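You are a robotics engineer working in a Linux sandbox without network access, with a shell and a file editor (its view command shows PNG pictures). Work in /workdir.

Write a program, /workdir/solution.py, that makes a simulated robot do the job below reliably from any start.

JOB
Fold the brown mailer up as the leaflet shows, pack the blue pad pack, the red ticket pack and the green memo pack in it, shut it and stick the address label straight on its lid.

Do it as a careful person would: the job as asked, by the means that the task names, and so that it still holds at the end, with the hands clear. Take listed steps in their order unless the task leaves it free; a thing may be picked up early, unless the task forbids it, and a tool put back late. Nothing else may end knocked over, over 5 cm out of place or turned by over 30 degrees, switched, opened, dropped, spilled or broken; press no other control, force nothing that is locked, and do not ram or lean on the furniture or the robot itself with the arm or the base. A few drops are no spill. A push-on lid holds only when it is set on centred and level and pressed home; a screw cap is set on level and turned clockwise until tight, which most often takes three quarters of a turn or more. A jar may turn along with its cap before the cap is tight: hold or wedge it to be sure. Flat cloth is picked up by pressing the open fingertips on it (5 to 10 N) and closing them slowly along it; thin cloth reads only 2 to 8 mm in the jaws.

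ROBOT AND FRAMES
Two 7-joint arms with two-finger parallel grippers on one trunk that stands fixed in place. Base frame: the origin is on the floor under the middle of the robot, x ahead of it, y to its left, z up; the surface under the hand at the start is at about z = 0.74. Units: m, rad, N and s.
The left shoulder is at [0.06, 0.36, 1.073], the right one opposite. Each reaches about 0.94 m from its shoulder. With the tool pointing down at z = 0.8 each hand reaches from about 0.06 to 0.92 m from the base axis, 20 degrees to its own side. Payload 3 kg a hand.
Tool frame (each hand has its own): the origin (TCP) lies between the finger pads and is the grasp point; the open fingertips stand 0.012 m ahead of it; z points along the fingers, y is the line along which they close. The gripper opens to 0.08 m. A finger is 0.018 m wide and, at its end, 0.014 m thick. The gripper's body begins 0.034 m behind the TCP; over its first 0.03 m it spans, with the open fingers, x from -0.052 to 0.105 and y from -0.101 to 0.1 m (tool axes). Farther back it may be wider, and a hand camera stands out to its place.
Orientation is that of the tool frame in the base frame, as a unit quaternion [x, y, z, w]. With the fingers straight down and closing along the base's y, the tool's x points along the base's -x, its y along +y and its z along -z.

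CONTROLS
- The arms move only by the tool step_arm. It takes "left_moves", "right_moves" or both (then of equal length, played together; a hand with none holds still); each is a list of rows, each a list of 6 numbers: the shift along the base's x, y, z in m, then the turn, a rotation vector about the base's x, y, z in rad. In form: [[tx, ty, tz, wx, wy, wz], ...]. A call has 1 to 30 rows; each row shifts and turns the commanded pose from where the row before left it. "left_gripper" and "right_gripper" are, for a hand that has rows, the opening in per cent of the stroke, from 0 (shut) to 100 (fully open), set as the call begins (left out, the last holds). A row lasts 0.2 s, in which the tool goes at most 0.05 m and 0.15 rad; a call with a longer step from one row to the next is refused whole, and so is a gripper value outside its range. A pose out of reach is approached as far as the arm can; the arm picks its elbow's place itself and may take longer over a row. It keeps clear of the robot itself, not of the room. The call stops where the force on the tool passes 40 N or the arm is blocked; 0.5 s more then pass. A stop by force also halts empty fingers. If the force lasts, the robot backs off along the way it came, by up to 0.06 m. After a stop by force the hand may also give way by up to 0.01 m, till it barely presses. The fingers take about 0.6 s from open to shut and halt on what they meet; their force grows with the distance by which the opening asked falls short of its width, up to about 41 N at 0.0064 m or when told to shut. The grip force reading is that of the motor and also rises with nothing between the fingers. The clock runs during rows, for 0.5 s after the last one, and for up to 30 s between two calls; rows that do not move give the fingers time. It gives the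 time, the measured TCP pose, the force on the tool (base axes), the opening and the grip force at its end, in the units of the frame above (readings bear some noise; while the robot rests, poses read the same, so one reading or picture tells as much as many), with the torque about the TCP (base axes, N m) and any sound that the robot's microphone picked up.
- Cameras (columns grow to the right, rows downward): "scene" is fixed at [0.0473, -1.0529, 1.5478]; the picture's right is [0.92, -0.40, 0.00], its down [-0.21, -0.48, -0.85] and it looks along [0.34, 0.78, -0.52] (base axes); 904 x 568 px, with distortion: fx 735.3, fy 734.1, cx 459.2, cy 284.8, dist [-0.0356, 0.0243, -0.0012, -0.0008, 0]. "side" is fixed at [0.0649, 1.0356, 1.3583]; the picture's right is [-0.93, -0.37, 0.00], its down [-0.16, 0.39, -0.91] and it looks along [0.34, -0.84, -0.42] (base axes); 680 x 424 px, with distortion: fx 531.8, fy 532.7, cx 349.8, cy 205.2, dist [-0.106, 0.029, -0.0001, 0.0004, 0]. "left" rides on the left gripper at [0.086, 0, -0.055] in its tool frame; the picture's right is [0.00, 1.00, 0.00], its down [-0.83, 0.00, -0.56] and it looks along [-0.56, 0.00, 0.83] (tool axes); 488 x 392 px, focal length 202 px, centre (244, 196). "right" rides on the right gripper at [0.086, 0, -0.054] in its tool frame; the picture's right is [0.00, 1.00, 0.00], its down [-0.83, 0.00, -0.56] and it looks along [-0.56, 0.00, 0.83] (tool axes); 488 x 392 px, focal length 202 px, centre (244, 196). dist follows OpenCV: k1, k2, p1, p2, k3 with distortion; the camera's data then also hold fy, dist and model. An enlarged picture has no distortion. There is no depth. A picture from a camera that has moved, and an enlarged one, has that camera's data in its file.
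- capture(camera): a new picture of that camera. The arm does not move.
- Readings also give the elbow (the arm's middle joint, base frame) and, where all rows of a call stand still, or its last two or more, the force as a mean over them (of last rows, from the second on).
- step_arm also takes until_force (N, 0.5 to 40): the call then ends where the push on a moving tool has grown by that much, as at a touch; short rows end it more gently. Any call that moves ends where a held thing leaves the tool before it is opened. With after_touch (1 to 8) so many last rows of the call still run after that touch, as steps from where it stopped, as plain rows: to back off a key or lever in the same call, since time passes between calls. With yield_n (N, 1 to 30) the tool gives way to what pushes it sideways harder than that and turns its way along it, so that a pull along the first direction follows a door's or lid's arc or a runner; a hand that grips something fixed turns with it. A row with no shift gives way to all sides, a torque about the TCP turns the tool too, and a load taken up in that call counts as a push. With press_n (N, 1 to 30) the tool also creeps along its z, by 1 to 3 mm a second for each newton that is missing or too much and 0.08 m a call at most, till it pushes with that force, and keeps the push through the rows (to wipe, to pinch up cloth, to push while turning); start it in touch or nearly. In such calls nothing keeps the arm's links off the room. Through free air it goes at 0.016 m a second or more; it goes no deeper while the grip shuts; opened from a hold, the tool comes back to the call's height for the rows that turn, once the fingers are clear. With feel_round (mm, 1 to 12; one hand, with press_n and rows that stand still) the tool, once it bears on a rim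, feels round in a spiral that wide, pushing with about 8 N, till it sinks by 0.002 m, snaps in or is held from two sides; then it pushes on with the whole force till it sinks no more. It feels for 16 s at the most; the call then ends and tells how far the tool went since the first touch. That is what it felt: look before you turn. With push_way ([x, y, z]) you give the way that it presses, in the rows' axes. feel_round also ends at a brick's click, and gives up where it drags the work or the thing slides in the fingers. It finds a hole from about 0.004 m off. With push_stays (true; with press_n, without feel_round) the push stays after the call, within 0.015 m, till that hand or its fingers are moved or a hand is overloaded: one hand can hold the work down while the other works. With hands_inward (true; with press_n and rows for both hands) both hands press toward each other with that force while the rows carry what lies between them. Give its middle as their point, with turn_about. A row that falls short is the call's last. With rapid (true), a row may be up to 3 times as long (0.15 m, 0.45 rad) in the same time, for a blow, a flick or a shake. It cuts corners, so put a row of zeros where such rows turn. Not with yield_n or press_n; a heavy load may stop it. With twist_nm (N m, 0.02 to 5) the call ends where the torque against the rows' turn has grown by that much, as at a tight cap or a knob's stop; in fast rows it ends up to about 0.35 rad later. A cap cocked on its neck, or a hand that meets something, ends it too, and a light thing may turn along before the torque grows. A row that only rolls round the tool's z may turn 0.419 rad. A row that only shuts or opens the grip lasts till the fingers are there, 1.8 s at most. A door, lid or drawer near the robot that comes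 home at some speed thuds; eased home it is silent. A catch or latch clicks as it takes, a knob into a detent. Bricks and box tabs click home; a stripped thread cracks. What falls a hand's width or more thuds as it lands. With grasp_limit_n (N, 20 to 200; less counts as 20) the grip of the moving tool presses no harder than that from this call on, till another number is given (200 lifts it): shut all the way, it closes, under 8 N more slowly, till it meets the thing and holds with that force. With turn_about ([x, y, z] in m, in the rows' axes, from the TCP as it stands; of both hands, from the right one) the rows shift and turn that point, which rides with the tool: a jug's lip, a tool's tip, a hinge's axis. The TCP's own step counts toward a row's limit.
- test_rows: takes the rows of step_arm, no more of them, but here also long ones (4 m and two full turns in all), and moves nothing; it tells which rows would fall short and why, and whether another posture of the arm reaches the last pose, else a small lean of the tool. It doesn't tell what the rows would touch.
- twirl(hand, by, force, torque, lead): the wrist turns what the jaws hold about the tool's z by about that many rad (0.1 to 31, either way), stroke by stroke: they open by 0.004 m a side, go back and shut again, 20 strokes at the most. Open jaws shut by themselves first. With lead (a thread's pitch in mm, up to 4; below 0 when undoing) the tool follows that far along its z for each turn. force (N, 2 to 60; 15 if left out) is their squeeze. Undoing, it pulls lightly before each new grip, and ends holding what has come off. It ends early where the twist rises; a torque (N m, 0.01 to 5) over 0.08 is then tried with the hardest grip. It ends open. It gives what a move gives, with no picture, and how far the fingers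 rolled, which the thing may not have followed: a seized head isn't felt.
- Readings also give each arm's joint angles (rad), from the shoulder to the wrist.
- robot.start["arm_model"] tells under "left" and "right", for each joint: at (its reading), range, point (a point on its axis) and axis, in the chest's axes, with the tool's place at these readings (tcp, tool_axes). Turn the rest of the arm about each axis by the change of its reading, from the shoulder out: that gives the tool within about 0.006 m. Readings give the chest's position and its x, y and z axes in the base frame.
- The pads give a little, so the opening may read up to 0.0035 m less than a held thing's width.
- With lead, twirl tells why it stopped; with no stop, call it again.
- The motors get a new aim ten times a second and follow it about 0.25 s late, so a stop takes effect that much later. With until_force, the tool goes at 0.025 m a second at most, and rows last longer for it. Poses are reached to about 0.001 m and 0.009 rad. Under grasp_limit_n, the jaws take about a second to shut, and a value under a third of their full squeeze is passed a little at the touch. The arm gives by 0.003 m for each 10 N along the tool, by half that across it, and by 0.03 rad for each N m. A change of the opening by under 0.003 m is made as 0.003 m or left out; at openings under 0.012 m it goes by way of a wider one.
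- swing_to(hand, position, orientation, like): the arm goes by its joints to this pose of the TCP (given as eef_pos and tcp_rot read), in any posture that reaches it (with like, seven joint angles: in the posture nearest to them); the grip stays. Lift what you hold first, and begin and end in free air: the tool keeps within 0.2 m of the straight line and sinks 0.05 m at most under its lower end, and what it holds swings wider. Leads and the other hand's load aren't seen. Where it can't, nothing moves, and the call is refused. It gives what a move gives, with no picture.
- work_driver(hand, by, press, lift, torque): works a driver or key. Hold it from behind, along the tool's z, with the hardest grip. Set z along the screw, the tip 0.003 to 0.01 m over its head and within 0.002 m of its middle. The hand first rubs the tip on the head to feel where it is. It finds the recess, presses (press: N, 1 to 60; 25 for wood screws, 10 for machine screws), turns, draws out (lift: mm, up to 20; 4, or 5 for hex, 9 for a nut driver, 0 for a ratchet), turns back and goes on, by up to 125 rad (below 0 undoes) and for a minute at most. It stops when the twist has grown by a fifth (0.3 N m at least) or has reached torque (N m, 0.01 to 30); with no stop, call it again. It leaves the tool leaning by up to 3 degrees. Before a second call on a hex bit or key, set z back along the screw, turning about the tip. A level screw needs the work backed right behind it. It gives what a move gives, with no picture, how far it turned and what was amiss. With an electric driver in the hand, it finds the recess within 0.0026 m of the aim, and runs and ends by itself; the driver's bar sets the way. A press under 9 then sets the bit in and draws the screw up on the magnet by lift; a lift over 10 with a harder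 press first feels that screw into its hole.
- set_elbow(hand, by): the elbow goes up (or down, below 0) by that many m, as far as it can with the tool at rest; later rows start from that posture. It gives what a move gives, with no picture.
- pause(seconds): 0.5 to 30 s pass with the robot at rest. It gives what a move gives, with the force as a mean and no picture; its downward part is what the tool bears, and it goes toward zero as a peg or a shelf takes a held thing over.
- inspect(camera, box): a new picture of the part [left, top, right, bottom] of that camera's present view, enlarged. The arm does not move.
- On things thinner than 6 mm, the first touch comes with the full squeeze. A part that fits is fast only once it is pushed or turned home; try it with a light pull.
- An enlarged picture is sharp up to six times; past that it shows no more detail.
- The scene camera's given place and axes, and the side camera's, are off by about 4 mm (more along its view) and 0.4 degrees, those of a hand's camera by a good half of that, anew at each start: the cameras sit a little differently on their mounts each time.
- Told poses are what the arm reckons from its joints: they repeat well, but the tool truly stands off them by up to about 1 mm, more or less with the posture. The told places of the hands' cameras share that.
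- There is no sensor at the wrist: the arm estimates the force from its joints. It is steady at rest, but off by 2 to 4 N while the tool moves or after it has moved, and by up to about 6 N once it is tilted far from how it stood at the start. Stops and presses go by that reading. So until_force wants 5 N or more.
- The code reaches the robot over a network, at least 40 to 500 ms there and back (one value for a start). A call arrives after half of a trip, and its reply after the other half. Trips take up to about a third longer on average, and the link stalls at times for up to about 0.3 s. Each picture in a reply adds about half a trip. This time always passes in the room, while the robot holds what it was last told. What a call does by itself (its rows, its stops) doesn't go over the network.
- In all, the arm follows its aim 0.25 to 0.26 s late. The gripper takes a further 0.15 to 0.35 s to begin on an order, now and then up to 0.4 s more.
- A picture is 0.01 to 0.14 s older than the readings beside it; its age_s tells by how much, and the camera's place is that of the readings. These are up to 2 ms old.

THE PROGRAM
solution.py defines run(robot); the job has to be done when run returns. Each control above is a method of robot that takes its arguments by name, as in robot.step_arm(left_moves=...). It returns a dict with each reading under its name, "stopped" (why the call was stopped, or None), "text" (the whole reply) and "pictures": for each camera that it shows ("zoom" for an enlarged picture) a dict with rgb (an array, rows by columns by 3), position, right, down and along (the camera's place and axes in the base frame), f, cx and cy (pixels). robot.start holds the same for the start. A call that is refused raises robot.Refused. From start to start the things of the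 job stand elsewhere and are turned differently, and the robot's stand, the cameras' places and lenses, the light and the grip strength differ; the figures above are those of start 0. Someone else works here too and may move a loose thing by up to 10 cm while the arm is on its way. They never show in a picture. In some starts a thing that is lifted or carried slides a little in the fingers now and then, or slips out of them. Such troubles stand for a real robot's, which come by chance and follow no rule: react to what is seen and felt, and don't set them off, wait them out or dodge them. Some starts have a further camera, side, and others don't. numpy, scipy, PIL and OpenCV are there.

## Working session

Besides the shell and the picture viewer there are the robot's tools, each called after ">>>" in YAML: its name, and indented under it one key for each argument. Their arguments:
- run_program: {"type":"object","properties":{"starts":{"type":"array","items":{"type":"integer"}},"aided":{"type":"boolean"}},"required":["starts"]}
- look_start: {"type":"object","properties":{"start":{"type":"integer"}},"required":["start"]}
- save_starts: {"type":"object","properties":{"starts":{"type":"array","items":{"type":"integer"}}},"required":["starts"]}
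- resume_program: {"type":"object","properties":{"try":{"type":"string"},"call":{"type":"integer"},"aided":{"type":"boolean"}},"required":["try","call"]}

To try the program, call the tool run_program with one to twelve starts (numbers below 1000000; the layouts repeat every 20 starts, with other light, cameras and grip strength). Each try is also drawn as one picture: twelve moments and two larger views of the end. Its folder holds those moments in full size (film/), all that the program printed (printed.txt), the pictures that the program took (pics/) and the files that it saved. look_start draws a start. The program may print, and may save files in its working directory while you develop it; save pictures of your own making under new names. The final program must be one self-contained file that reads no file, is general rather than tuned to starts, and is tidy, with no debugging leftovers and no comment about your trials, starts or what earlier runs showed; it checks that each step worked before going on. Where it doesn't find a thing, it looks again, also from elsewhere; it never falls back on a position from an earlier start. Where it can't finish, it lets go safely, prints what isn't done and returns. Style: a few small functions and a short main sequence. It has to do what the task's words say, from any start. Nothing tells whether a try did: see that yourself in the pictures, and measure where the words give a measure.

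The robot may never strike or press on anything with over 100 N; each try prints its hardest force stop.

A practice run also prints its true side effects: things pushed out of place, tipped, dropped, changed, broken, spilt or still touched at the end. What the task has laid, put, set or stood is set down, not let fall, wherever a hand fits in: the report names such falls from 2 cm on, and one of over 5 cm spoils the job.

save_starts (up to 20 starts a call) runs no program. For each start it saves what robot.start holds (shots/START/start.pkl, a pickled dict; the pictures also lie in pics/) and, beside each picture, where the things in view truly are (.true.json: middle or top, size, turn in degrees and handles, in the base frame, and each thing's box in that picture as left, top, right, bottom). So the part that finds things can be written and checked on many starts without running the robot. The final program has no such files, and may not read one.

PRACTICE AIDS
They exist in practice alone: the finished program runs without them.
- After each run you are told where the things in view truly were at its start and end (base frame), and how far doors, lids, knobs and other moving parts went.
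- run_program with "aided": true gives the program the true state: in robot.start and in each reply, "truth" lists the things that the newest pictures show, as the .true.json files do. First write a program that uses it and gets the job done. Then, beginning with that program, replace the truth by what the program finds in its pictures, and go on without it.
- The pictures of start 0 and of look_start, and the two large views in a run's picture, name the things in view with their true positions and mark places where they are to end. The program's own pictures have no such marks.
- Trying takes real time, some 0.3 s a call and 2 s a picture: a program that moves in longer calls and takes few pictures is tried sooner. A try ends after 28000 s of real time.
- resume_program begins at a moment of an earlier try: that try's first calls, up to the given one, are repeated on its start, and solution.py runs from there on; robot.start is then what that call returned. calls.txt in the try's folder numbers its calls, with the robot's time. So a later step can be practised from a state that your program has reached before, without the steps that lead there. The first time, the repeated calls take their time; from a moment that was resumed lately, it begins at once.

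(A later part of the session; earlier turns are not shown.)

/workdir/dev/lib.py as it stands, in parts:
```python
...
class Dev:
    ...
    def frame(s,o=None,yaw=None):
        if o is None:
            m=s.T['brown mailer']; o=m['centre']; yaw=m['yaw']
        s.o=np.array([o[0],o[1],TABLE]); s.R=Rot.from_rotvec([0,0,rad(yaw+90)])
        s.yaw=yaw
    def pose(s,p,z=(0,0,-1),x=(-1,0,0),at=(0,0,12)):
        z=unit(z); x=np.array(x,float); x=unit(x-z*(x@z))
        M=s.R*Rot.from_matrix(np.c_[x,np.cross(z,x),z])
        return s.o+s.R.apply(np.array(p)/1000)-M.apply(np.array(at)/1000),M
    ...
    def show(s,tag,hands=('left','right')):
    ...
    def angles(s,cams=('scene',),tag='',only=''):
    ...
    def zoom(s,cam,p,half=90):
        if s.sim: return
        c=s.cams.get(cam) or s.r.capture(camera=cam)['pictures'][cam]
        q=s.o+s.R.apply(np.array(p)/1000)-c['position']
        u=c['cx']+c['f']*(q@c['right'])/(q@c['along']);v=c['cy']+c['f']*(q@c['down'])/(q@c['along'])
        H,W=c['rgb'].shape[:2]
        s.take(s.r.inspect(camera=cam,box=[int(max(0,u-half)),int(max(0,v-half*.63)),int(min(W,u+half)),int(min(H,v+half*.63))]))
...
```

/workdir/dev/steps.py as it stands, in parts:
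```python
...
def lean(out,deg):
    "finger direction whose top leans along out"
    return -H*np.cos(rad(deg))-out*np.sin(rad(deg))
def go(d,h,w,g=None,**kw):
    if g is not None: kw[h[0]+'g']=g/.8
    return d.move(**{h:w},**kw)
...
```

>>> run_program:
  starts: [18]
  aided: true

```text
start 18: the program ran to its end; ended at 156 s after 86 calls; force stops 0; side effects: mailer front is still touched; picture: runs/026_start18/film.png
truly, at the start (base frame, m): brown mailer middle [0.395, -0.028, 0.741], turned -95.0 degrees; blue pad pack middle [0.601, 0.227, 0.748], turned -161.0 degrees; brown mailer inside top [0.399, -0.029, 0.743], turned -95.0 degrees; red ticket pack middle [0.578, 0.139, 0.748], turned 178.0 degrees; green memo pack middle [0.365, 0.236, 0.748], turned -151.0 degrees; address label middle [0.562, -0.269, 0.816], turned -122.0 degrees; label feeder middle [0.606, -0.298, 0.777], turned -122.0 degrees; brown mailer right lid wing middle [0.558, -0.14, 0.741], turned to 0.0 degrees (shut 90.0, open 0.0); brown mailer right back ear middle [0.472, -0.138, 0.741], turned to 0.0 degrees (shut 90.0, open 0.0); brown mailer tuck flap middle [0.648, -0.049, 0.741], turned to -0.0 degrees (shut 90.0, open 0.0); brown mailer lid middle [0.567, -0.043, 0.741], turned to -0.0 degrees (shut 90.0, open 0.0); brown mailer left inner wall middle [0.411, 0.167, 0.741], turned to -0.0 degrees (shut 90.0, open 0.0); brown mailer back wall middle [0.482, -0.036, 0.741], turned to -0.0 degrees (shut 90.0, open 0.0); brown mailer left wall top middle [0.408, 0.129, 0.741], turned to -0.0 degrees (shut 90.0, open 0.0); brown mailer right wall top middle [0.382, -0.186, 0.741], turned to -0.0 degrees (shut 90.0, open 0.0); brown mailer right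 outer wall middle [0.385, -0.147, 0.741], turned to -0.0 degrees (shut 90.0, open 0.0)
truly, at the end (base frame, m): brown mailer middle [0.373, -0.029, 0.742], turned -96.0 degrees; blue pad pack middle [0.601, 0.227, 0.748], turned -161.0 degrees; brown mailer inside top [0.377, -0.029, 0.743], turned -96.0 degrees; red ticket pack middle [0.578, 0.139, 0.748], turned 178.0 degrees; green memo pack middle [0.361, 0.242, 0.748], turned -157.0 degrees; address label middle [0.562, -0.269, 0.816], turned -122.0 degrees; brown mailer front wall middle [0.322, -0.023, 0.777], turned to 90.0 degrees (shut 90.0, open 0.0); brown mailer left front ear middle [0.333, 0.079, 0.776], turned to -0.8 degrees (shut 90.0, open 0.0); brown mailer right inner wall middle [0.363, -0.122, 0.819], turned to 43.0 degrees (shut 90.0, open 0.0); brown mailer right wall top middle [0.36, -0.154, 0.801], turned to 59.2 degrees (shut 90.0, open 0.0); brown mailer left outer wall middle [0.386, 0.09, 0.742], turned to 0.5 degrees (shut 90.0, open 0.0); brown mailer right front ear middle [0.336, -0.106, 0.776], turned to 88.7 degrees (shut 90.0, open 0.0); brown mailer right outer wall middle [0.362, -0.134, 0.77], turned to 51.6 degrees (shut 90.0, open 0.0); brown mailer left wall top middle [0.39, 0.128, 0.742], turned to 0.2 degrees (shut 90.0, open 0.0); brown mailer left back ear middle [0.469, 0.064, 0.742], turned to 0.8 degrees (shut 90.0, open 0.0); brown mailer back wall middle [0.46, -0.038, 0.742], turned to -0.0 degrees (shut 90.0, open 0.0)
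truly, parts that move: brown mailer right lid wing turns from 90 (shut) to 0 (open) degrees: 0 at the start, 0 to 0 on the way, 0 at the end; brown mailer right back ear turns from 90 (shut) to 0 (open) degrees: 0 at the start, 0 to 0.4 on the way, 0.4 at the end; brown mailer tuck flap turns from 90 (shut) to 0 (open) degrees: -0 at the start, -0 to -0 on the way, -0 at the end; brown mailer lid turns from 90 (shut) to 0 (open) degrees: -0 at the start, -0 to -0 on the way, -0 at the end; brown mailer left inner wall turns from 90 (shut) to 0 (open) degrees: -0 at the start, -0 to -0 on the way, 0 at the end; brown mailer back wall turns from 90 (shut) to 0 (open) degrees: -0 at the start, -0 to 2.4 on the way, -0 at the end; brown mailer left wall top turns from 90 (shut) to 0 (open) degrees: -0 at the start, -0 to 0.2 on the way, 0.2 at the end; brown mailer right wall top turns from 90 (shut) to 0 (open) degrees: -0 at the start, -0 to 100.1 on the way, 59.2 at the end
 dragged @-23,-1,1,-1d t0  | 
 front 39 @4,-2,3,0d t2 front=31 | 
 front 75 @4,-2,4,0d t2 front=67 | 
 front 105 @4,-2,1,0d t0 front=100 | 
 front 135 @4,-2,1,0d t0 front=131 | 
[43.4] x: R tip[-16.6 -35.   36.2] err[-1.9 -0.1  1.7] 0.3d F[-4.5 -1.4  5.7] w0.0
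 front 143 @4,-2,1,0d t0 front=138 lfe=-6 rfe=-6 | 
 front @2,-1,1,0d t0 front=82 | 
 held @-1,-1,2,0d t0 front=90 | 
 fe 60 @0,0,2,0d t0 front=90 rfe=64 | 
 fe 120 @-1,-1,2,0d t0 front=90 rfe=128 | 
 fe 152 @-1,-1,2,0d t0 front=90 rfe=153 | 
 fe off @-1,-1,2,0d t0 front=90 rfe=90 | 
 raised @-1,-1,13,0d t4 front=88 rfe=90 | 
 lowered @-1,2,2,0d t0 front=90 rfe=90 rinner=8 router=4 rtop=9 | 
 side 46 @0,0,2,0d t0 front=90 rfe=90 rinner=7 router=61 rtop=8 | 
 yawed @0,0,2,0d t0 front=90 rfe=90 rinner=5 router=78 rtop=5 | 
 top 58 @0,0,2,0d t0 front=90 rfe=90 rinner=13 router=90 rtop=54 | 
 top 92 @0,0,2,0d t0 front=90 rfe=90 rinner=10 router=90 rtop=90 | 
[128.3] x: R tip[  6.3 -62.6  49.4] err[-0.7  0.1  0.9] 0.2d F[-0.4 -1.4  2.3] w46.8
 roll 105,12 w46 @-1,-1,2,0d t0 front=90 rfe=90 rinner=15 router=90 rtop=100 | 
[132.0] x: R tip[  6.9 -65.5  41.5] err[-0.1  0.3  0.5] 0.3d F[ 0.6 -1.8  1.5] w40.0
 roll 108,25 w39 @-1,-1,2,0d t0 front=90 rfe=90 rinner=32 router=90 rtop=100 | 
[135.6] x: R tip[  6.4 -68.2  38. ] err[-0.6  0.1  0.6] 0.2d F[ 0.  -0.2  1. ] w34.5
 roll 108,35 w34 @-1,-1,2,0d t0 front=90 rfe=90 rinner=42 router=90 rtop=100 | 
[139.4] x: R tip[  6.5 -70.9  35.4] err[-0.5 -0.   0.3] 0.2d F[-0.1 -2.5  0.6] w27.8
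 roll 106,46 w28 @-1,-0,2,0d t0 front=90 rfe=90 rinner=53 router=90 rtop=100 | 
[143.0] x: R tip[  6.5 -74.2  33.9] err[-0.5 -0.2  0.4] 0.4d F[-0.7 -0.5  1.4] w22.9
 roll 100,62 w22 @-1,-1,2,0d t0 front=90 rfe=90 rinner=61 router=90 rtop=99 | 
[146.6] x: R tip[  6.7 -76.3  35.2] err[-0.3  0.5  1.3] 0.5d F[-1.1  2.1  1.4] w21.0
 roll 85,86 w16 @-1,-2,2,0d t0 front=90 rfe=89 rinner=67 router=89 rtop=96 | 
[150.0] x: R tip[  6.4 -78.   34.5] err[-0.6  1.7  1.9] 1.1d F[-1.2  4.   3.3] w19.5
 roll 90,90 w10 @-1,-3,2,-1d t0 front=90 rfe=89 rinner=74 router=89 rtop=90 | 
 open @-1,-1,2,0d t0 front=90 rfe=89 rinner=68 router=89 rtop=85 | 
 up @-1,-1,2,0d t0 front=90 rfe=89 rinner=43 router=52 rtop=59 |
```

```bash
cd /workdir && ls dev runs | head -80
```

```text
dev:
arms.py
e1.py
e2.py
e3.py
e_roll1.py
e_roll2.py
layouts.py
lib.py
sim.py
steps.py
tools.py

runs:
002_start8
003_start8
004_start18
005_start18
006_start18
007_start18
008_start18
009_start10
010_start10
011_start18
012_start10
013_start0
014_start10
015_start10
016_start10
017_start10
018_start10
019_start10
020_start10
021_start10
022_start10
023_start18
024_start18
025_start18
026_start18
```

```bash
cd /workdir && cat dev/lib.py dev/steps.py dev/e2.py
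```

```text
import numpy as np, json, pickle
from scipy.spatial.transform import Rotation as Rot, Slerp
np.set_printoptions(precision=1,suppress=True,linewidth=200)
TABLE=0.74
def unit(v):
    v=np.array(v,float); return v/np.linalg.norm(v)
def rad(d): return np.radians(d)
BODY=np.array([(x,y,z) for x,y,z in [(sx*a,sy*b,c) for sx in(-1,1) for sy in(-1,1) for a,b,c in((14,96,-34),(20,102,-42),(30,104,-105))]]
  +[(-52,y,z) for y in(-25,25) for z in(-44,-84)]+[(x,y,z) for y in(-15,15) for x,z in((90,-47),(106,-66))])/1000
def lowest(p,M): return (p+M.apply(BODY))[:,2].min()-TABLE
class Dev:
    def __init__(s,robot):
        s.r=robot; s.sim=type(robot).__name__=='Sim'; s.view={}; s.free=False; s.cams={}; s.last=robot.start; s.T={}; s.cmd={}
        s.take(robot.start)
        if 'left_eef_pos' not in robot.start or robot.start['time_s']>0:
            s.take(robot.pause(seconds=0.5)); s.take(robot.capture(camera='scene'))
        for h in ('left','right'): s.sync(h)
    def sync(s,h): s.cmd[h]=(np.array(s.last[h+'_eef_pos']),Rot.from_quat(s.last[h+'_tcp_rot']))
    def take(s,r):
        if 'left_eef_pos' in r: s.last=r
        s.cams.update(r.get('pictures') or {})
        s.fresh={t['name']:t for t in r.get('truth') or []}
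        s.T.update(s.fresh)
        return r
    def frame(s,o=None,yaw=None):
        if o is None:
            m=s.T['brown mailer']; o=m['centre']; yaw=m['yaw']
        s.o=np.array([o[0],o[1],TABLE]); s.R=Rot.from_rotvec([0,0,rad(yaw+90)])
        s.yaw=yaw
    def pose(s,p,z=(0,0,-1),x=(-1,0,0),at=(0,0,12)):
        z=unit(z); x=np.array(x,float); x=unit(x-z*(x@z))
        M=s.R*Rot.from_matrix(np.c_[x,np.cross(z,x),z])
        return s.o+s.R.apply(np.array(p)/1000)-M.apply(np.array(at)/1000),M
    def tip(s,h,at=(0,0,12)):
        M=Rot.from_quat(s.last[h+'_tcp_rot'])
        return s.R.inv().apply(np.array(s.last[h+'_eef_pos'])+M.apply(np.array(at)/1000)-s.o)*1000
    def force(s,h): return s.R.inv().apply(s.last[h+'_force'])
    def move(s,left=None,right=None,step=30,turn=0.12,lg=None,rg=None,wait=0,tag='',**kw):
        ways={h:(w if isinstance(w,list) else [w]) for h,w in (('left',left),('right',right)) if w is not None}
        n=max(len(w) for w in ways.values())
        rows={h:[] for h in ways}
        for i in range(n):
            d={}
            for h,w in ways.items():
                p,M=w[min(i,len(w)-1)]; p0,M0=s.cmd[h]
                assert lowest(p,M)>0.004 or s.free,('body low',h,tag,lowest(p,M))
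                d[h]=np.r_[p-p0,(M*M0.inv()).as_rotvec()]; s.cmd[h]=(p,M)
            k=int(max(max(np.linalg.norm(x[:3])*1000/step,np.linalg.norm(x[3:])/turn) for x in d.values()))+1
            for h in ways: rows[h]+=[list(d[h]/k)]*k
        for h in ways: rows[h]+=[[0]*6]*wait
        N=len(next(iter(rows.values())))
        for i in range(0,N,30):
            a={h+'_moves':rows[h][i:i+30] for h in ways}
            if lg is not None and i==0: a['left_gripper']=lg
            if rg is not None and i==0: a['right_gripper']=rg
            r=s.take(s.r.step_arm(**a,**kw))
            if 'out of reach' in r['text']:
                print('  SHORT',[l for l in r['text'].split('\n') if 'out of reach' in l])
                for h in ways: s.sync(h)
                break
            if r['stopped']:
                'as much as was asked' in r['stopped'] or print('  STOPPED',r['stopped'][:120])
                for h in ways: s.sync(h)
                break
        if tag: s.show(tag,ways)
        return r
    def show(s,tag,hands=('left','right')):
        out=f"[{s.last['time_s']:.1f}] {tag}:"
        for h in hands:
            e=s.R.inv().apply(np.array(s.last[h+'_eef_pos'])-s.cmd[h][0])*1000
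            a=np.degrees((Rot.from_quat(s.last[h+'_tcp_rot'])*s.cmd[h][1].inv()).magnitude())
            out+=f" {h[0].upper()} tip{s.tip(h)} err{e} {a:.1f}d F{s.force(h)} w{s.last[h+'_gripper_width']*1000:.1f}"
        print(out)
        for l in s.last['text'].split('\n'):
            if not l.startswith(('time_s','left_','right_','chest','left joints','right joints','stops so far','stopped in','left hand out','right hand out')): print('     ',l)
    def angles(s,cams=('scene',),tag='',only=''):
        F={}
        for c in cams:
            if c=='side' and not s.sim and 'side' not in s.cams: continue
            s.take(s.r.capture(camera=c)); F.update(s.fresh)
        m=F.get('brown mailer')
        o=''
        if m:
            q=s.R.inv().apply(np.array(m['centre'])-s.o)*1000
            o=f"@{q[0]:.0f},{q[1]:.0f},{q[2]:.0f},{m['yaw']-s.yaw:.0f}d t{m['tilt']}"
        sh=lambda n:n[13:].replace('left ','l').replace('right ','r').replace(' wall','').replace('wall ','').replace('lid wing','wing').replace(' flap','').replace('front ear','fe').replace('back ear','be')
        A=' '.join(f"{sh(n)}={t['now']:.0f}" for n,t in sorted(F.items()) if 'now' in t and abs(t['now'])>2.5 and (not only or sh(n) in only.split()))
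        print(f' {tag}',o,A,'|',s.r.contacts() if s.sim else '')
        if s.sim and s.view: s.r.snap(tag,**s.view)
    def zoom(s,cam,p,half=90):
        if s.sim: return
        c=s.cams.get(cam) or s.r.capture(camera=cam)['pictures'][cam]
        q=s.o+s.R.apply(np.array(p)/1000)-c['position']
        u=c['cx']+c['f']*(q@c['right'])/(q@c['along']);v=c['cy']+c['f']*(q@c['down'])/(q@c['along'])
        H,W=c['rgb'].shape[:2]
        s.take(s.r.inspect(camera=cam,box=[int(max(0,u-half)),int(max(0,v-half*.63)),int(min(W,u+half)),int(min(H,v+half*.63))]))
    def unpin(s,h,up=40):
        p,M=s.cmd[h]; s.move(**{h:(p+(0,0,up/1000),M)},step=10,wait=1); s.sync(h)
    def pin(s,h,p,z,x,n=25):
        p=np.array(p,float)
        s.move(**{h:s.pose(p+(0,0,60),z,x)})
        s.move(**{h:s.pose(p+(0,0,14),z,x)},step=15)
        s.move(**{h:s.pose(p,z,x)},until_force=6,step=2)
        s.move(**{h:s.cmd[h]},wait=8,press_n=n,push_way=[0,0,-1],push_stays=True)
def e(a): return np.array([np.cos(rad(a)),np.sin(rad(a))])
def pt(a,b,s,off=1.5): return np.array([83.2,1.5])+71.1*e(a)+6.7*e((a+b)/2)+s*e(b)+off*e(b-90)
U,V,H=np.eye(3)
SIDE={'left':1,'right':-1}
OTHER={'left':'right','right':'left'}
def lean(out,deg):
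    "finger direction whose top leans along out"
    return -H*np.cos(rad(deg))-out*np.sin(rad(deg))
def go(d,h,w,g=None,**kw):
    if g is not None: kw[h[0]+'g']=g/.8
    return d.move(**{h:w},**kw)
def travel(d,h,pose,g=None,height=200):
    "up, over, down"
    p,M=d.cmd[h]; q,N=pose; z=max(TABLE+height/1000,p[2],q[2])
    go(d,h,[(np.r_[p[:2],z],M),(np.r_[q[:2],z],N),pose],g,step=45,turn=.14)
def park(d,h,g=None):
    s=SIDE[h]; travel(d,h,d.pose((0,s*270,230),x=-U+s*V),g)
def pin(d,h,p,out,tilt,x,n=28):
    p=np.array(p,float); z=lean(out,tilt); at=(9*np.sign(out@x),0,12)
    travel(d,h,d.pose(p+30*H,z,x,at),72)
    go(d,h,d.pose(p+9*H,z,x,at),step=10)
    go(d,h,d.pose(p-3*H,z,x,at),until_force=6,step=2)
    go(d,h,d.cmd[h],wait=8,press_n=n,push_way=[0,0,-1],push_stays=True)
def turned(vec,axis,deg): return Rot.from_rotvec(axis*rad(deg)).apply(vec)
def relocate(d,tag=''):
    d.angles(tag=tag,cams=('scene',)); d.frame()
def drag(d,h,du):
    z=lean(U,0); at=(0,0,12)
    travel(d,h,d.pose((10,0,25),z,-U),72)
    go(d,h,d.pose((10,0,9),z,-U),step=10)
    go(d,h,d.pose((10,0,-3),z,-U),until_force=6,step=2)
    p,M=d.cmd[h]
    go(d,h,(p+d.R.apply(U*du/1000),M),step=4,press_n=8,push_way=[0,0,-1],wait=1)
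    d.unpin(h); relocate(d,'dragged')
def front_wall(d,h):
    v=SIDE[h]*35
    def F(b,r,tilt,z=12):
        c=np.array([51.6,1.5])+r*e(b)+1.5*e(b-90)
        return d.pose((-c[0],v,c[1]),lean(-U,tilt),-U,(-9,0,z))
    d.free=True
    travel(d,h,F(20,90,14,2),0)
    go(d,h,[F(0,84,14,2),F(0,76,14,2)],step=10)
    go(d,h,[F(0,69,14,2)]+[F(b,69,14+b/4,2) for b in range(4,40,5)],step=4); d.angles(tag='front 39')
    d.free=False
    go(d,h,[F(b,68,24,2) for b in range(45,76,6)],step=8); d.angles(tag='front 75')
    for bs in ((85,95,105),(115,125,135),(143,)):
        go(d,h,[F(b,58,20) for b in bs],step=6,wait=1,tag='' if d.sim or bs[0]<140 else 'x'); d.angles(tag=f'front {bs[-1]}')
    go(d,h,d.cmd[h],wait=50)
    go(d,h,[F(b,60,20) for b in (130,110,90,70)]+[F(55,70,20),F(65,130,10)],step=20)
def grip_pose(d,h,W,up=0,back=0,pitch=0,tip=0,far=230):
    s=SIDE[h]; T=lambda x:turned(x,V,W-90-pitch); K=lambda x:turned(x,U,-s*tip)
    return d.pose(np.array([-51.6,s*far,up])+K(s*(43-far)*V+1.5*H+T((52+back)*H)),K(T(lean(s*V,36))),K(T(s*V)))
def hold(d,h,W0,W=90):
    travel(d,h,grip_pose(d,h,W0,back=50),44)
    go(d,h,grip_pose(d,h,W0),step=15)
    go(d,h,d.cmd[h],0,wait=4)
    go(d,h,[grip_pose(d,h,w) for w in np.linspace(W0,W,4)],step=8,wait=1)
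def let_go(d,h):
    go(d,h,d.cmd[h],50,wait=4)
    go(d,h,grip_pose(d,h,85,back=60),step=20)
def front_ear(d,h):
    s=SIDE[h]
    def F(g,z=38,r=36):
        c=np.array([-51.6,s*80,z])
        along=s*V*np.cos(rad(g))+U*np.sin(rad(g)); back=-U*np.cos(rad(g))+s*V*np.sin(rad(g))
        reach=1.5+9*abs(back[0])+6.75*abs(back[1])
        return d.pose(c+along*r+back*reach,-H,-U,(0,-s*42.75,12))
    travel(d,h,F(-15),72)
    for gs in ((0,15,30,45,60),(75,90,105,120),(135,145,152)):
        go(d,h,[F(g) for g in gs],step=8,wait=1); d.angles(tag=f'fe {gs[-1]}')
    go(d,h,d.cmd[h],wait=25)
    go(d,h,[F(g) for g in (130,110,90,70)]+[F(70,100)],step=20); d.angles(tag='fe off')
def touch(d,p,n,z,x,yc=0,half=13.5):
    "pose with the fingertip's end resting on the plane through p with outward normal n"
    x=unit(x-z*(x@z)); y=np.cross(z,x)
    return d.pose(p+n*(9*abs(x@n)+half*abs(y@n)),z,x,(0,yc,12))
def roll(d,h,far=230):
    s=SIDE[h]; o=OTHER[h]; out=s*V
    def P(a,t,i,r,up=0):
        c=np.array([83.2,1.5+up])+71.1*e(a)+6.7*e(a+t)+r*e(a+t+i)+1.5*e(a+t+i-90); return c[0]*out+c[1]*H
    def N(b): n=e(b-90); return n[0]*out+n[1]*H
    def F(p,tilt,z): return d.pose(p+25*U,lean(out,tilt),out,(-9,0,z))
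    def T(a,t,i,r,al,yaw=90,w=0,u=0):
        z=lean(out,al); x=turned(unit(out-z*(z@out)),z,-s*yaw)
        return touch(d,P(a,t,i,r)+u*U,N(a+t+i),z,x,*((-s*(w/2+6.75),6.75) if w else ()))
    travel(d,h,F(P(0,0,0,90,28),20,-6),0)
    go(d,o,grip_pose(d,o,90,tip=np.degrees(28/(230+far)),far=far),step=6,wait=2); d.angles(tag='raised')
    go(d,h,F(P(0,0,0,68,28),20,-6),step=8)
    d.move(**{o:grip_pose(d,o,90),h:F(P(7,7,6,67),24,-6)},step=4,wait=1); d.angles(tag='lowered')
    go(d,h,[F(P(a,7,6,67),30,-6) for a in range(12,37,6)]+[F(P(a,7,6,67),30+(a-36)*.3,0) for a in range(42,61,6)],step=10); d.angles(tag='side 46')
    go(d,h,[T(70,7,6,54,28,0,u=20)]+[T(76,7,6,52,25,y) for y in (20,40,60,75,90)],step=10,wait=1); d.angles(tag='yawed')
    go(d,h,T(76,7,6,52,25,w=64),step=30)
    go(d,h,d.cmd[h],64,wait=4)
    go(d,h,[T(a,t,9,50,25,w=64) for a,t in ((84,8),(90,12),(90,30),(90,45),(90,58))],step=8,wait=1); d.angles(tag='top 58')
    go(d,h,[T(90,t,10,46,20,w=64,u=7) for t in (70,82,92)],step=8,wait=1); d.angles(tag='top 92')
    for t,i,al in ((105,12,14),(108,25,10),(108,35,7),(106,46,4),(100,62,2),(85,86,0),(90,90,0)):
        c=P(90,t,i,40); w=(85-c@out)/np.cos(rad(al))
        go(d,h,d.pose(c+7*U,lean(out,al),-U,(0,-s*w/2,12)),step=6,wait=1)
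        go(d,h,d.cmd[h],w if i<90 else 0,wait=4,tag='' if d.sim else 'x'); d.angles(tag=f'roll {t},{i} w{w:.0f}')
    go(d,h,d.cmd[h],40,wait=5); d.angles(tag='open')
    go(d,h,d.pose((0,s*80,130))); d.angles(tag='up')
def run(robot):
    d=Dev(robot); d.frame()
    park(d,'right')
    drag(d,'left',-35)
    pin(d,'left',(45,15,0),U,36,-U)
    front_wall(d,'right')
    park(d,'right'); d.unpin('left'); relocate(d,'front')
    hold(d,'left',76); d.angles(tag='held')
    front_ear(d,'right')
    roll(d,'right')
    d.zoom('scene',(0,-70,40))
```

```bash
cd /workdir && ls runs/026_start18 runs/026_start18/pics | head -70; tail -45 runs/026_start18/printed.txt; cat runs/026_start18/calls.txt | cut -c1-110 | tail -42
```

```text
runs/026_start18:
calls.txt
film
film.png
pics
printed.txt
solution.py

runs/026_start18/pics:
000_left.json
000_left.png
000_right.json
000_right.png
000_scene.json
000_scene.png
000_side.json
000_side.png
009_scene.json
009_scene.png
020_scene.json
020_scene.png
022_scene.json
022_scene.png
024_scene.json
024_scene.png
026_scene.json
026_scene.png
028_scene.json
028_scene.png
036_scene.json
036_scene.png
043_scene.json
043_scene.png
047_scene.json
047_scene.png
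049_scene.json
049_scene.png
051_scene.json
051_scene.png
055_scene.json
055_scene.png
059_scene.json
059_scene.png
062_scene.json
062_scene.png
064_scene.json
064_scene.png
066_scene.json
066_scene.png
071_scene.json
071_scene.png
073_scene.json
073_scene.png
076_scene.json
076_scene.png
079_scene.json
079_scene.png
082_scene.json
082_scene.png
085_scene.json
085_scene.png
088_scene.json
088_scene.png
091_scene.json
091_scene.png
094_scene.json
094_scene.png
096_scene.json
096_scene.png
098_scene.json
 dragged @-23,-1,1,-1d t0  | 
 front 39 @4,-2,3,0d t2 front=31 | 
 front 75 @4,-2,4,0d t2 front=67 | 
 front 105 @4,-2,1,0d t0 front=100 | 
 front 135 @4,-2,1,0d t0 front=131 | 
[43.4] x: R tip[-16.6 -35.   36.2] err[-1.9 -0.1  1.7] 0.3d F[-4.5 -1.4  5.7] w0.0
 front 143 @4,-2,1,0d t0 front=138 lfe=-6 rfe=-6 | 
 front @2,-1,1,0d t0 front=82 | 
 held @-1,-1,2,0d t0 front=90 | 
 fe 60 @0,0,2,0d t0 front=90 rfe=64 | 
 fe 120 @-1,-1,2,0d t0 front=90 rfe=128 | 
 fe 152 @-1,-1,2,0d t0 front=90 rfe=153 | 
 fe off @-1,-1,2,0d t0 front=90 rfe=90 | 
 raised @-1,-1,13,0d t4 front=88 rfe=90 | 
 lowered @-1,2,2,0d t0 front=90 rfe=90 rinner=8 router=4 rtop=9 | 
 side 46 @0,0,2,0d t0 front=90 rfe=90 rinner=7 router=61 rtop=8 | 
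 yawed @0,0,2,0d t0 front=90 rfe=90 rinner=5 router=78 rtop=5 | 
 top 58 @0,0,2,0d t0 front=90 rfe=90 rinner=13 router=90 rtop=54 | 
 top 92 @0,0,2,0d t0 front=90 rfe=90 rinner=10 router=90 rtop=90 | 
[128.3] x: R tip[  6.3 -62.6  49.4] err[-0.7  0.1  0.9] 0.2d F[-0.4 -1.4  2.3] w46.8
 roll 105,12 w46 @-1,-1,2,0d t0 front=90 rfe=90 rinner=15 router=90 rtop=100 | 
[132.0] x: R tip[  6.9 -65.5  41.5] err[-0.1  0.3  0.5] 0.3d F[ 0.6 -1.8  1.5] w40.0
 roll 108,25 w39 @-1,-1,2,0d t0 front=90 rfe=90 rinner=32 router=90 rtop=100 | 
[135.6] x: R tip[  6.4 -68.2  38. ] err[-0.6  0.1  0.6] 0.2d F[ 0.  -0.2  1. ] w34.5
 roll 108,35 w34 @-1,-1,2,0d t0 front=90 rfe=90 rinner=42 router=90 rtop=100 | 
[139.4] x: R tip[  6.5 -70.9  35.4] err[-0.5 -0.   0.3] 0.2d F[-0.1 -2.5  0.6] w27.8
 roll 106,46 w28 @-1,-0,2,0d t0 front=90 rfe=90 rinner=53 router=90 rtop=100 | 
[143.0] x: R tip[  6.5 -74.2  33.9] err[-0.5 -0.2  0.4] 0.4d F[-0.7 -0.5  1.4] w22.9
 roll 100,62 w22 @-1,-1,2,0d t0 front=90 rfe=90 rinner=61 router=90 rtop=99 | 
[146.6] x: R tip[  6.7 -76.3  35.2] err[-0.3  0.5  1.3] 0.5d F[-1.1  2.1  1.4] w21.0
 roll 85,86 w16 @-1,-2,2,0d t0 front=90 rfe=89 rinner=67 router=89 rtop=96 | 
[150.0] x: R tip[  6.4 -78.   34.5] err[-0.6  1.7  1.9] 1.1d F[-1.2  4.   3.3] w19.5
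 roll 90,90 w10 @-1,-3,2,-1d t0 front=90 rfe=89 rinner=74 router=89 rtop=90 | 
 open @-1,-1,2,0d t0 front=90 rfe=89 rinner=68 router=89 rtop=85 | 
 up @-1,-1,2,0d t0 front=90 rfe=89 rinner=43 router=52 rtop=59 | 
45 100.3 s step_arm
46 101.8 s step_arm
47 102.0 s capture
48 103.4 s step_arm
49 105.1 s step_arm
50 105.3 s capture
51 109.8 s step_arm
52 110.0 s capture
53 114.6 s step_arm
54 114.8 s capture
55 116.0 s step_arm
56 118.3 s step_arm
57 122.0 s step_arm
58 122.2 s capture
59 124.5 s step_arm
60 124.7 s capture
61 126.2 s step_arm
62 128.3 s step_arm
63 128.5 s capture
64 129.9 s step_arm
65 132.0 s step_arm
66 132.2 s capture
67 133.5 s step_arm
68 135.6 s step_arm
69 135.8 s capture
70 137.1 s step_arm
71 139.4 s step_arm
72 139.6 s capture
73 140.9 s step_arm
74 143.0 s step_arm
75 143.2 s capture
76 144.4 s step_arm
77 146.6 s step_arm
78 146.8 s capture
79 148.0 s step_arm
80 150.0 s step_arm
81 150.2 s capture
82 153.5 s step_arm
83 153.7 s capture
84 155.4 s step_arm
85 155.6 s capture
86 155.9 s inspect
```

View /workdir/start0/pics/000_scene.png

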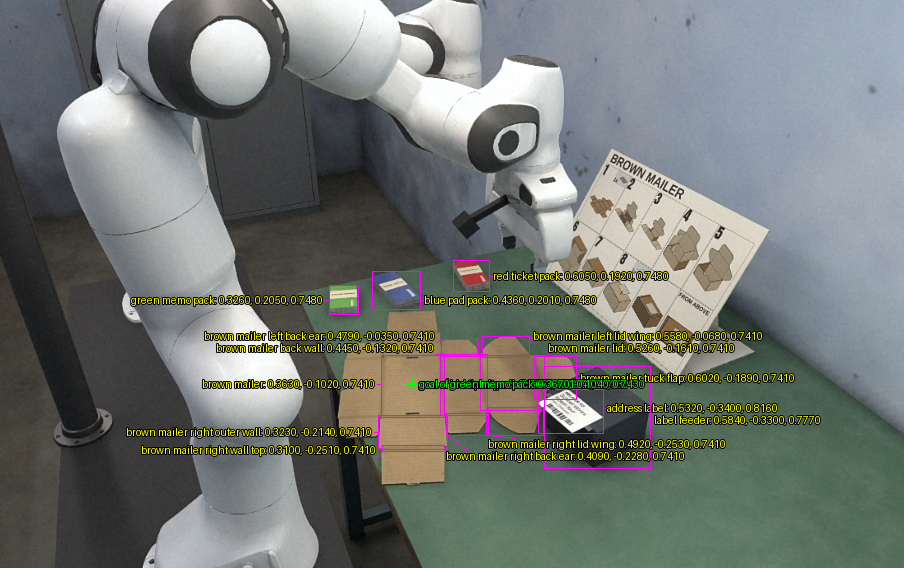

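```bash
cd /workdir && cat dev/e1.py; cat mk.sh; python dev/sim.py dev/e1.py 2>&1 | tail -22; nproc
```

```text
SIM=dict(angles={'front wall':78,'ear':90,'back wall':80},edge=-100)
def run(robot):
    d=Dev(robot); d.frame()
    park(d,'right')
    hold(d,'left',76); d.angles(tag='held')
    d.view=dict(centre=(0,-90,70),views=((0,0),),scale=0.9)
    roll(d,'right')
cat dev/lib.py dev/steps.py dev/${1:-e1}.py > solution.py
== 
 held @0,-0,2,0d t0 back=78 front=90 lbe=90 lfe=90 rbe=90 rfe=90 | L.tip>front:20
 raised @-0,1,11,-0d t6 back=78 front=85 lbe=90 lfe=90 louter=3 rbe=90 rfe=90 | L.tip>front:21
 lowered @-1,5,3,0d t1 back=78 front=90 lbe=90 lfe=90 rbe=90 rfe=90 rinner=8 router=3 rtop=8 | L.tip>front:21 R.tip>rinner:6
 side 46 @0,0,2,0d t0 back=78 front=90 lbe=90 lfe=90 rbe=90 rfe=90 rinner=5 router=63 rtop=5 | L.tip>front:21 R.shank>rinner:4 R.tip>rinner:9
 yawed @0,0,2,0d t0 back=78 front=90 lbe=90 lfe=90 rbe=90 rfe=90 rinner=5 router=76 rtop=5 | L.tip>front:23 R.tip>rinner:2 base>lfrontear:1 base>rfrontear:2
 top 58 @0,1,2,0d t0 back=78 front=90 lbe=90 lfe=90 rbe=90 rfe=90 rinner=9 router=90 rtop=57 | L.tip>front:21 R.shank>rinner1:1 R.tip>rinner:3 rfrontear>router:5
 top 92 @1,0,2,0d t0 back=78 front=90 lbe=90 lfe=90 rbe=90 rfe=90 rinner=11 router=88 rtop=91 | L.tip>front:22 R.tip>rinner:5 rbackear>rinner:3 rfrontear>router:2
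 roll 105,12 w46 @0,1,2,0d t0 back=79 front=90 lbe=90 lfe=90 rbe=89 rfe=90 rinner=27 router=88 rtop=92 | L.tip>front:21 R.tip>rinner:5 R.tip>router:7 rbackear>rinner:9 rbackear>router:2 rbackear>rwalltop:7 rfrontear>router:2
 roll 108,25 w39 @0,0,2,0d t0 back=79 front=90 lbe=90 lfe=90 rbe=89 rfe=90 rinner=43 router=89 rtop=92 | L.tip>front:20 R.tip>rinner:5 R.tip>router:3 rbackear>rinner:4 rbackear>router:2 rbackear>rwalltop:5
 roll 108,35 w34 @0,0,2,0d t0 back=79 front=90 lbe=90 lfe=90 rbe=89 rfe=90 rinner=53 router=89 rtop=91 | L.tip>front:19 R.tip>rinner:4 R.tip>router:9 rbackear>rinner:3 rbackear>router:2 rbackear>rwalltop:4
 roll 106,46 w28 @0,0,2,0d t0 back=79 front=90 lbe=90 lfe=90 rbe=89 rfe=90 rinner=62 router=89 rtop=91 | L.tip>front:20 R.tip>rinner:7 R.tip>router:9 rbackear>rinner:3 rbackear>router:1 rbackear>rwalltop:6
 roll 100,62 w22 @0,0,2,-0d t0 back=79 front=90 lbe=90 lfe=90 rbe=90 rfe=90 rinner=71 router=89 rtop=91 | L.tip>front:20 R.tip>rinner:3 R.tip>router:6 rbackear>rinner:4 rbackear>router:1 rbackear>rwalltop:5
 roll 85,86 w16 @-0,-0,2,-0d t0 back=79 front=90 lbe=90 lfe=90 rbe=90 rfe=90 rinner=85 router=89 rtop=83 | L.tip>front:22 R.tip>rinner:27 R.tip>router:22 base>rinner1:20 rbackear>rinner:4 rbackear>router:2
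 roll 90,90 w10 @0,0,2,-0d t0 back=78 front=90 lbe=90 lfe=90 rbe=90 rfe=90 rinner=109 router=90 rtop=71 | L.tip>front:22 R.tip>rinner:46 R.tip>router:42 base>rinner1:45 rbackear>rinner:9 rbackear>router:2 rfrontear>rinner:11 rfrontear>router:2
 open @0,0,2,-0d t0 back=78 front=90 lbe=90 lfe=90 rbe=90 rfe=90 rinner=107 router=90 rtop=72 | L.tip>front:19 R.tip>rinner:45 R.tip>router:41 base>rinner1:7 rbackear>rinner:9 rbackear>router:2 rfrontear>rinner:9 rfrontear>router:1
 up @0,0,2,0d t0 back=78 front=90 lbe=90 lfe=90 rbe=90 rfe=90 rinner=107 router=90 rtop=72 | L.tip>front:20 base>rinner1:7 rfrontear>rinner:3
took 9
2
```

```bash
cd /workdir && cat > dev/e3.py <<'EOF'
def run(robot):
    d=Dev(robot); d.frame()
    h='right'; s=-1; out=s*V
    d.angles(tag='start'); d.show('s')
    def S(al,w,hc): return d.pose(7*U+85*out+hc*H,lean(out,al),-U,(0,s*w/2,-6 if al<0 else 12))
    go(d,h,d.cmd[h],36,wait=3)
    go(d,h,S(-13,34,48),step=6,wait=1); d.angles(tag='leaned')
    for w in (28,22,16,10):
        go(d,h,S(-13,w,48),w if w>10 else 0,step=2,wait=3,tag='x'); d.angles(tag=f'w{w}')
    go(d,h,S(0,10,30),step=6,wait=2,tag='x'); d.angles(tag='upright')
    p,M=d.cmd[h]
    go(d,h,(p-(0,0,.02),M),until_force=20,step=2,tag='down'); d.angles(tag='down')
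    go(d,h,d.cmd[h],40,wait=5); d.angles(tag='open')
    go(d,h,d.pose((0,s*80,130))); d.angles(tag='up')
    d.zoom('scene',(0,-70,40))
EOF
sh mk.sh e3
```

```text
(no output)
```

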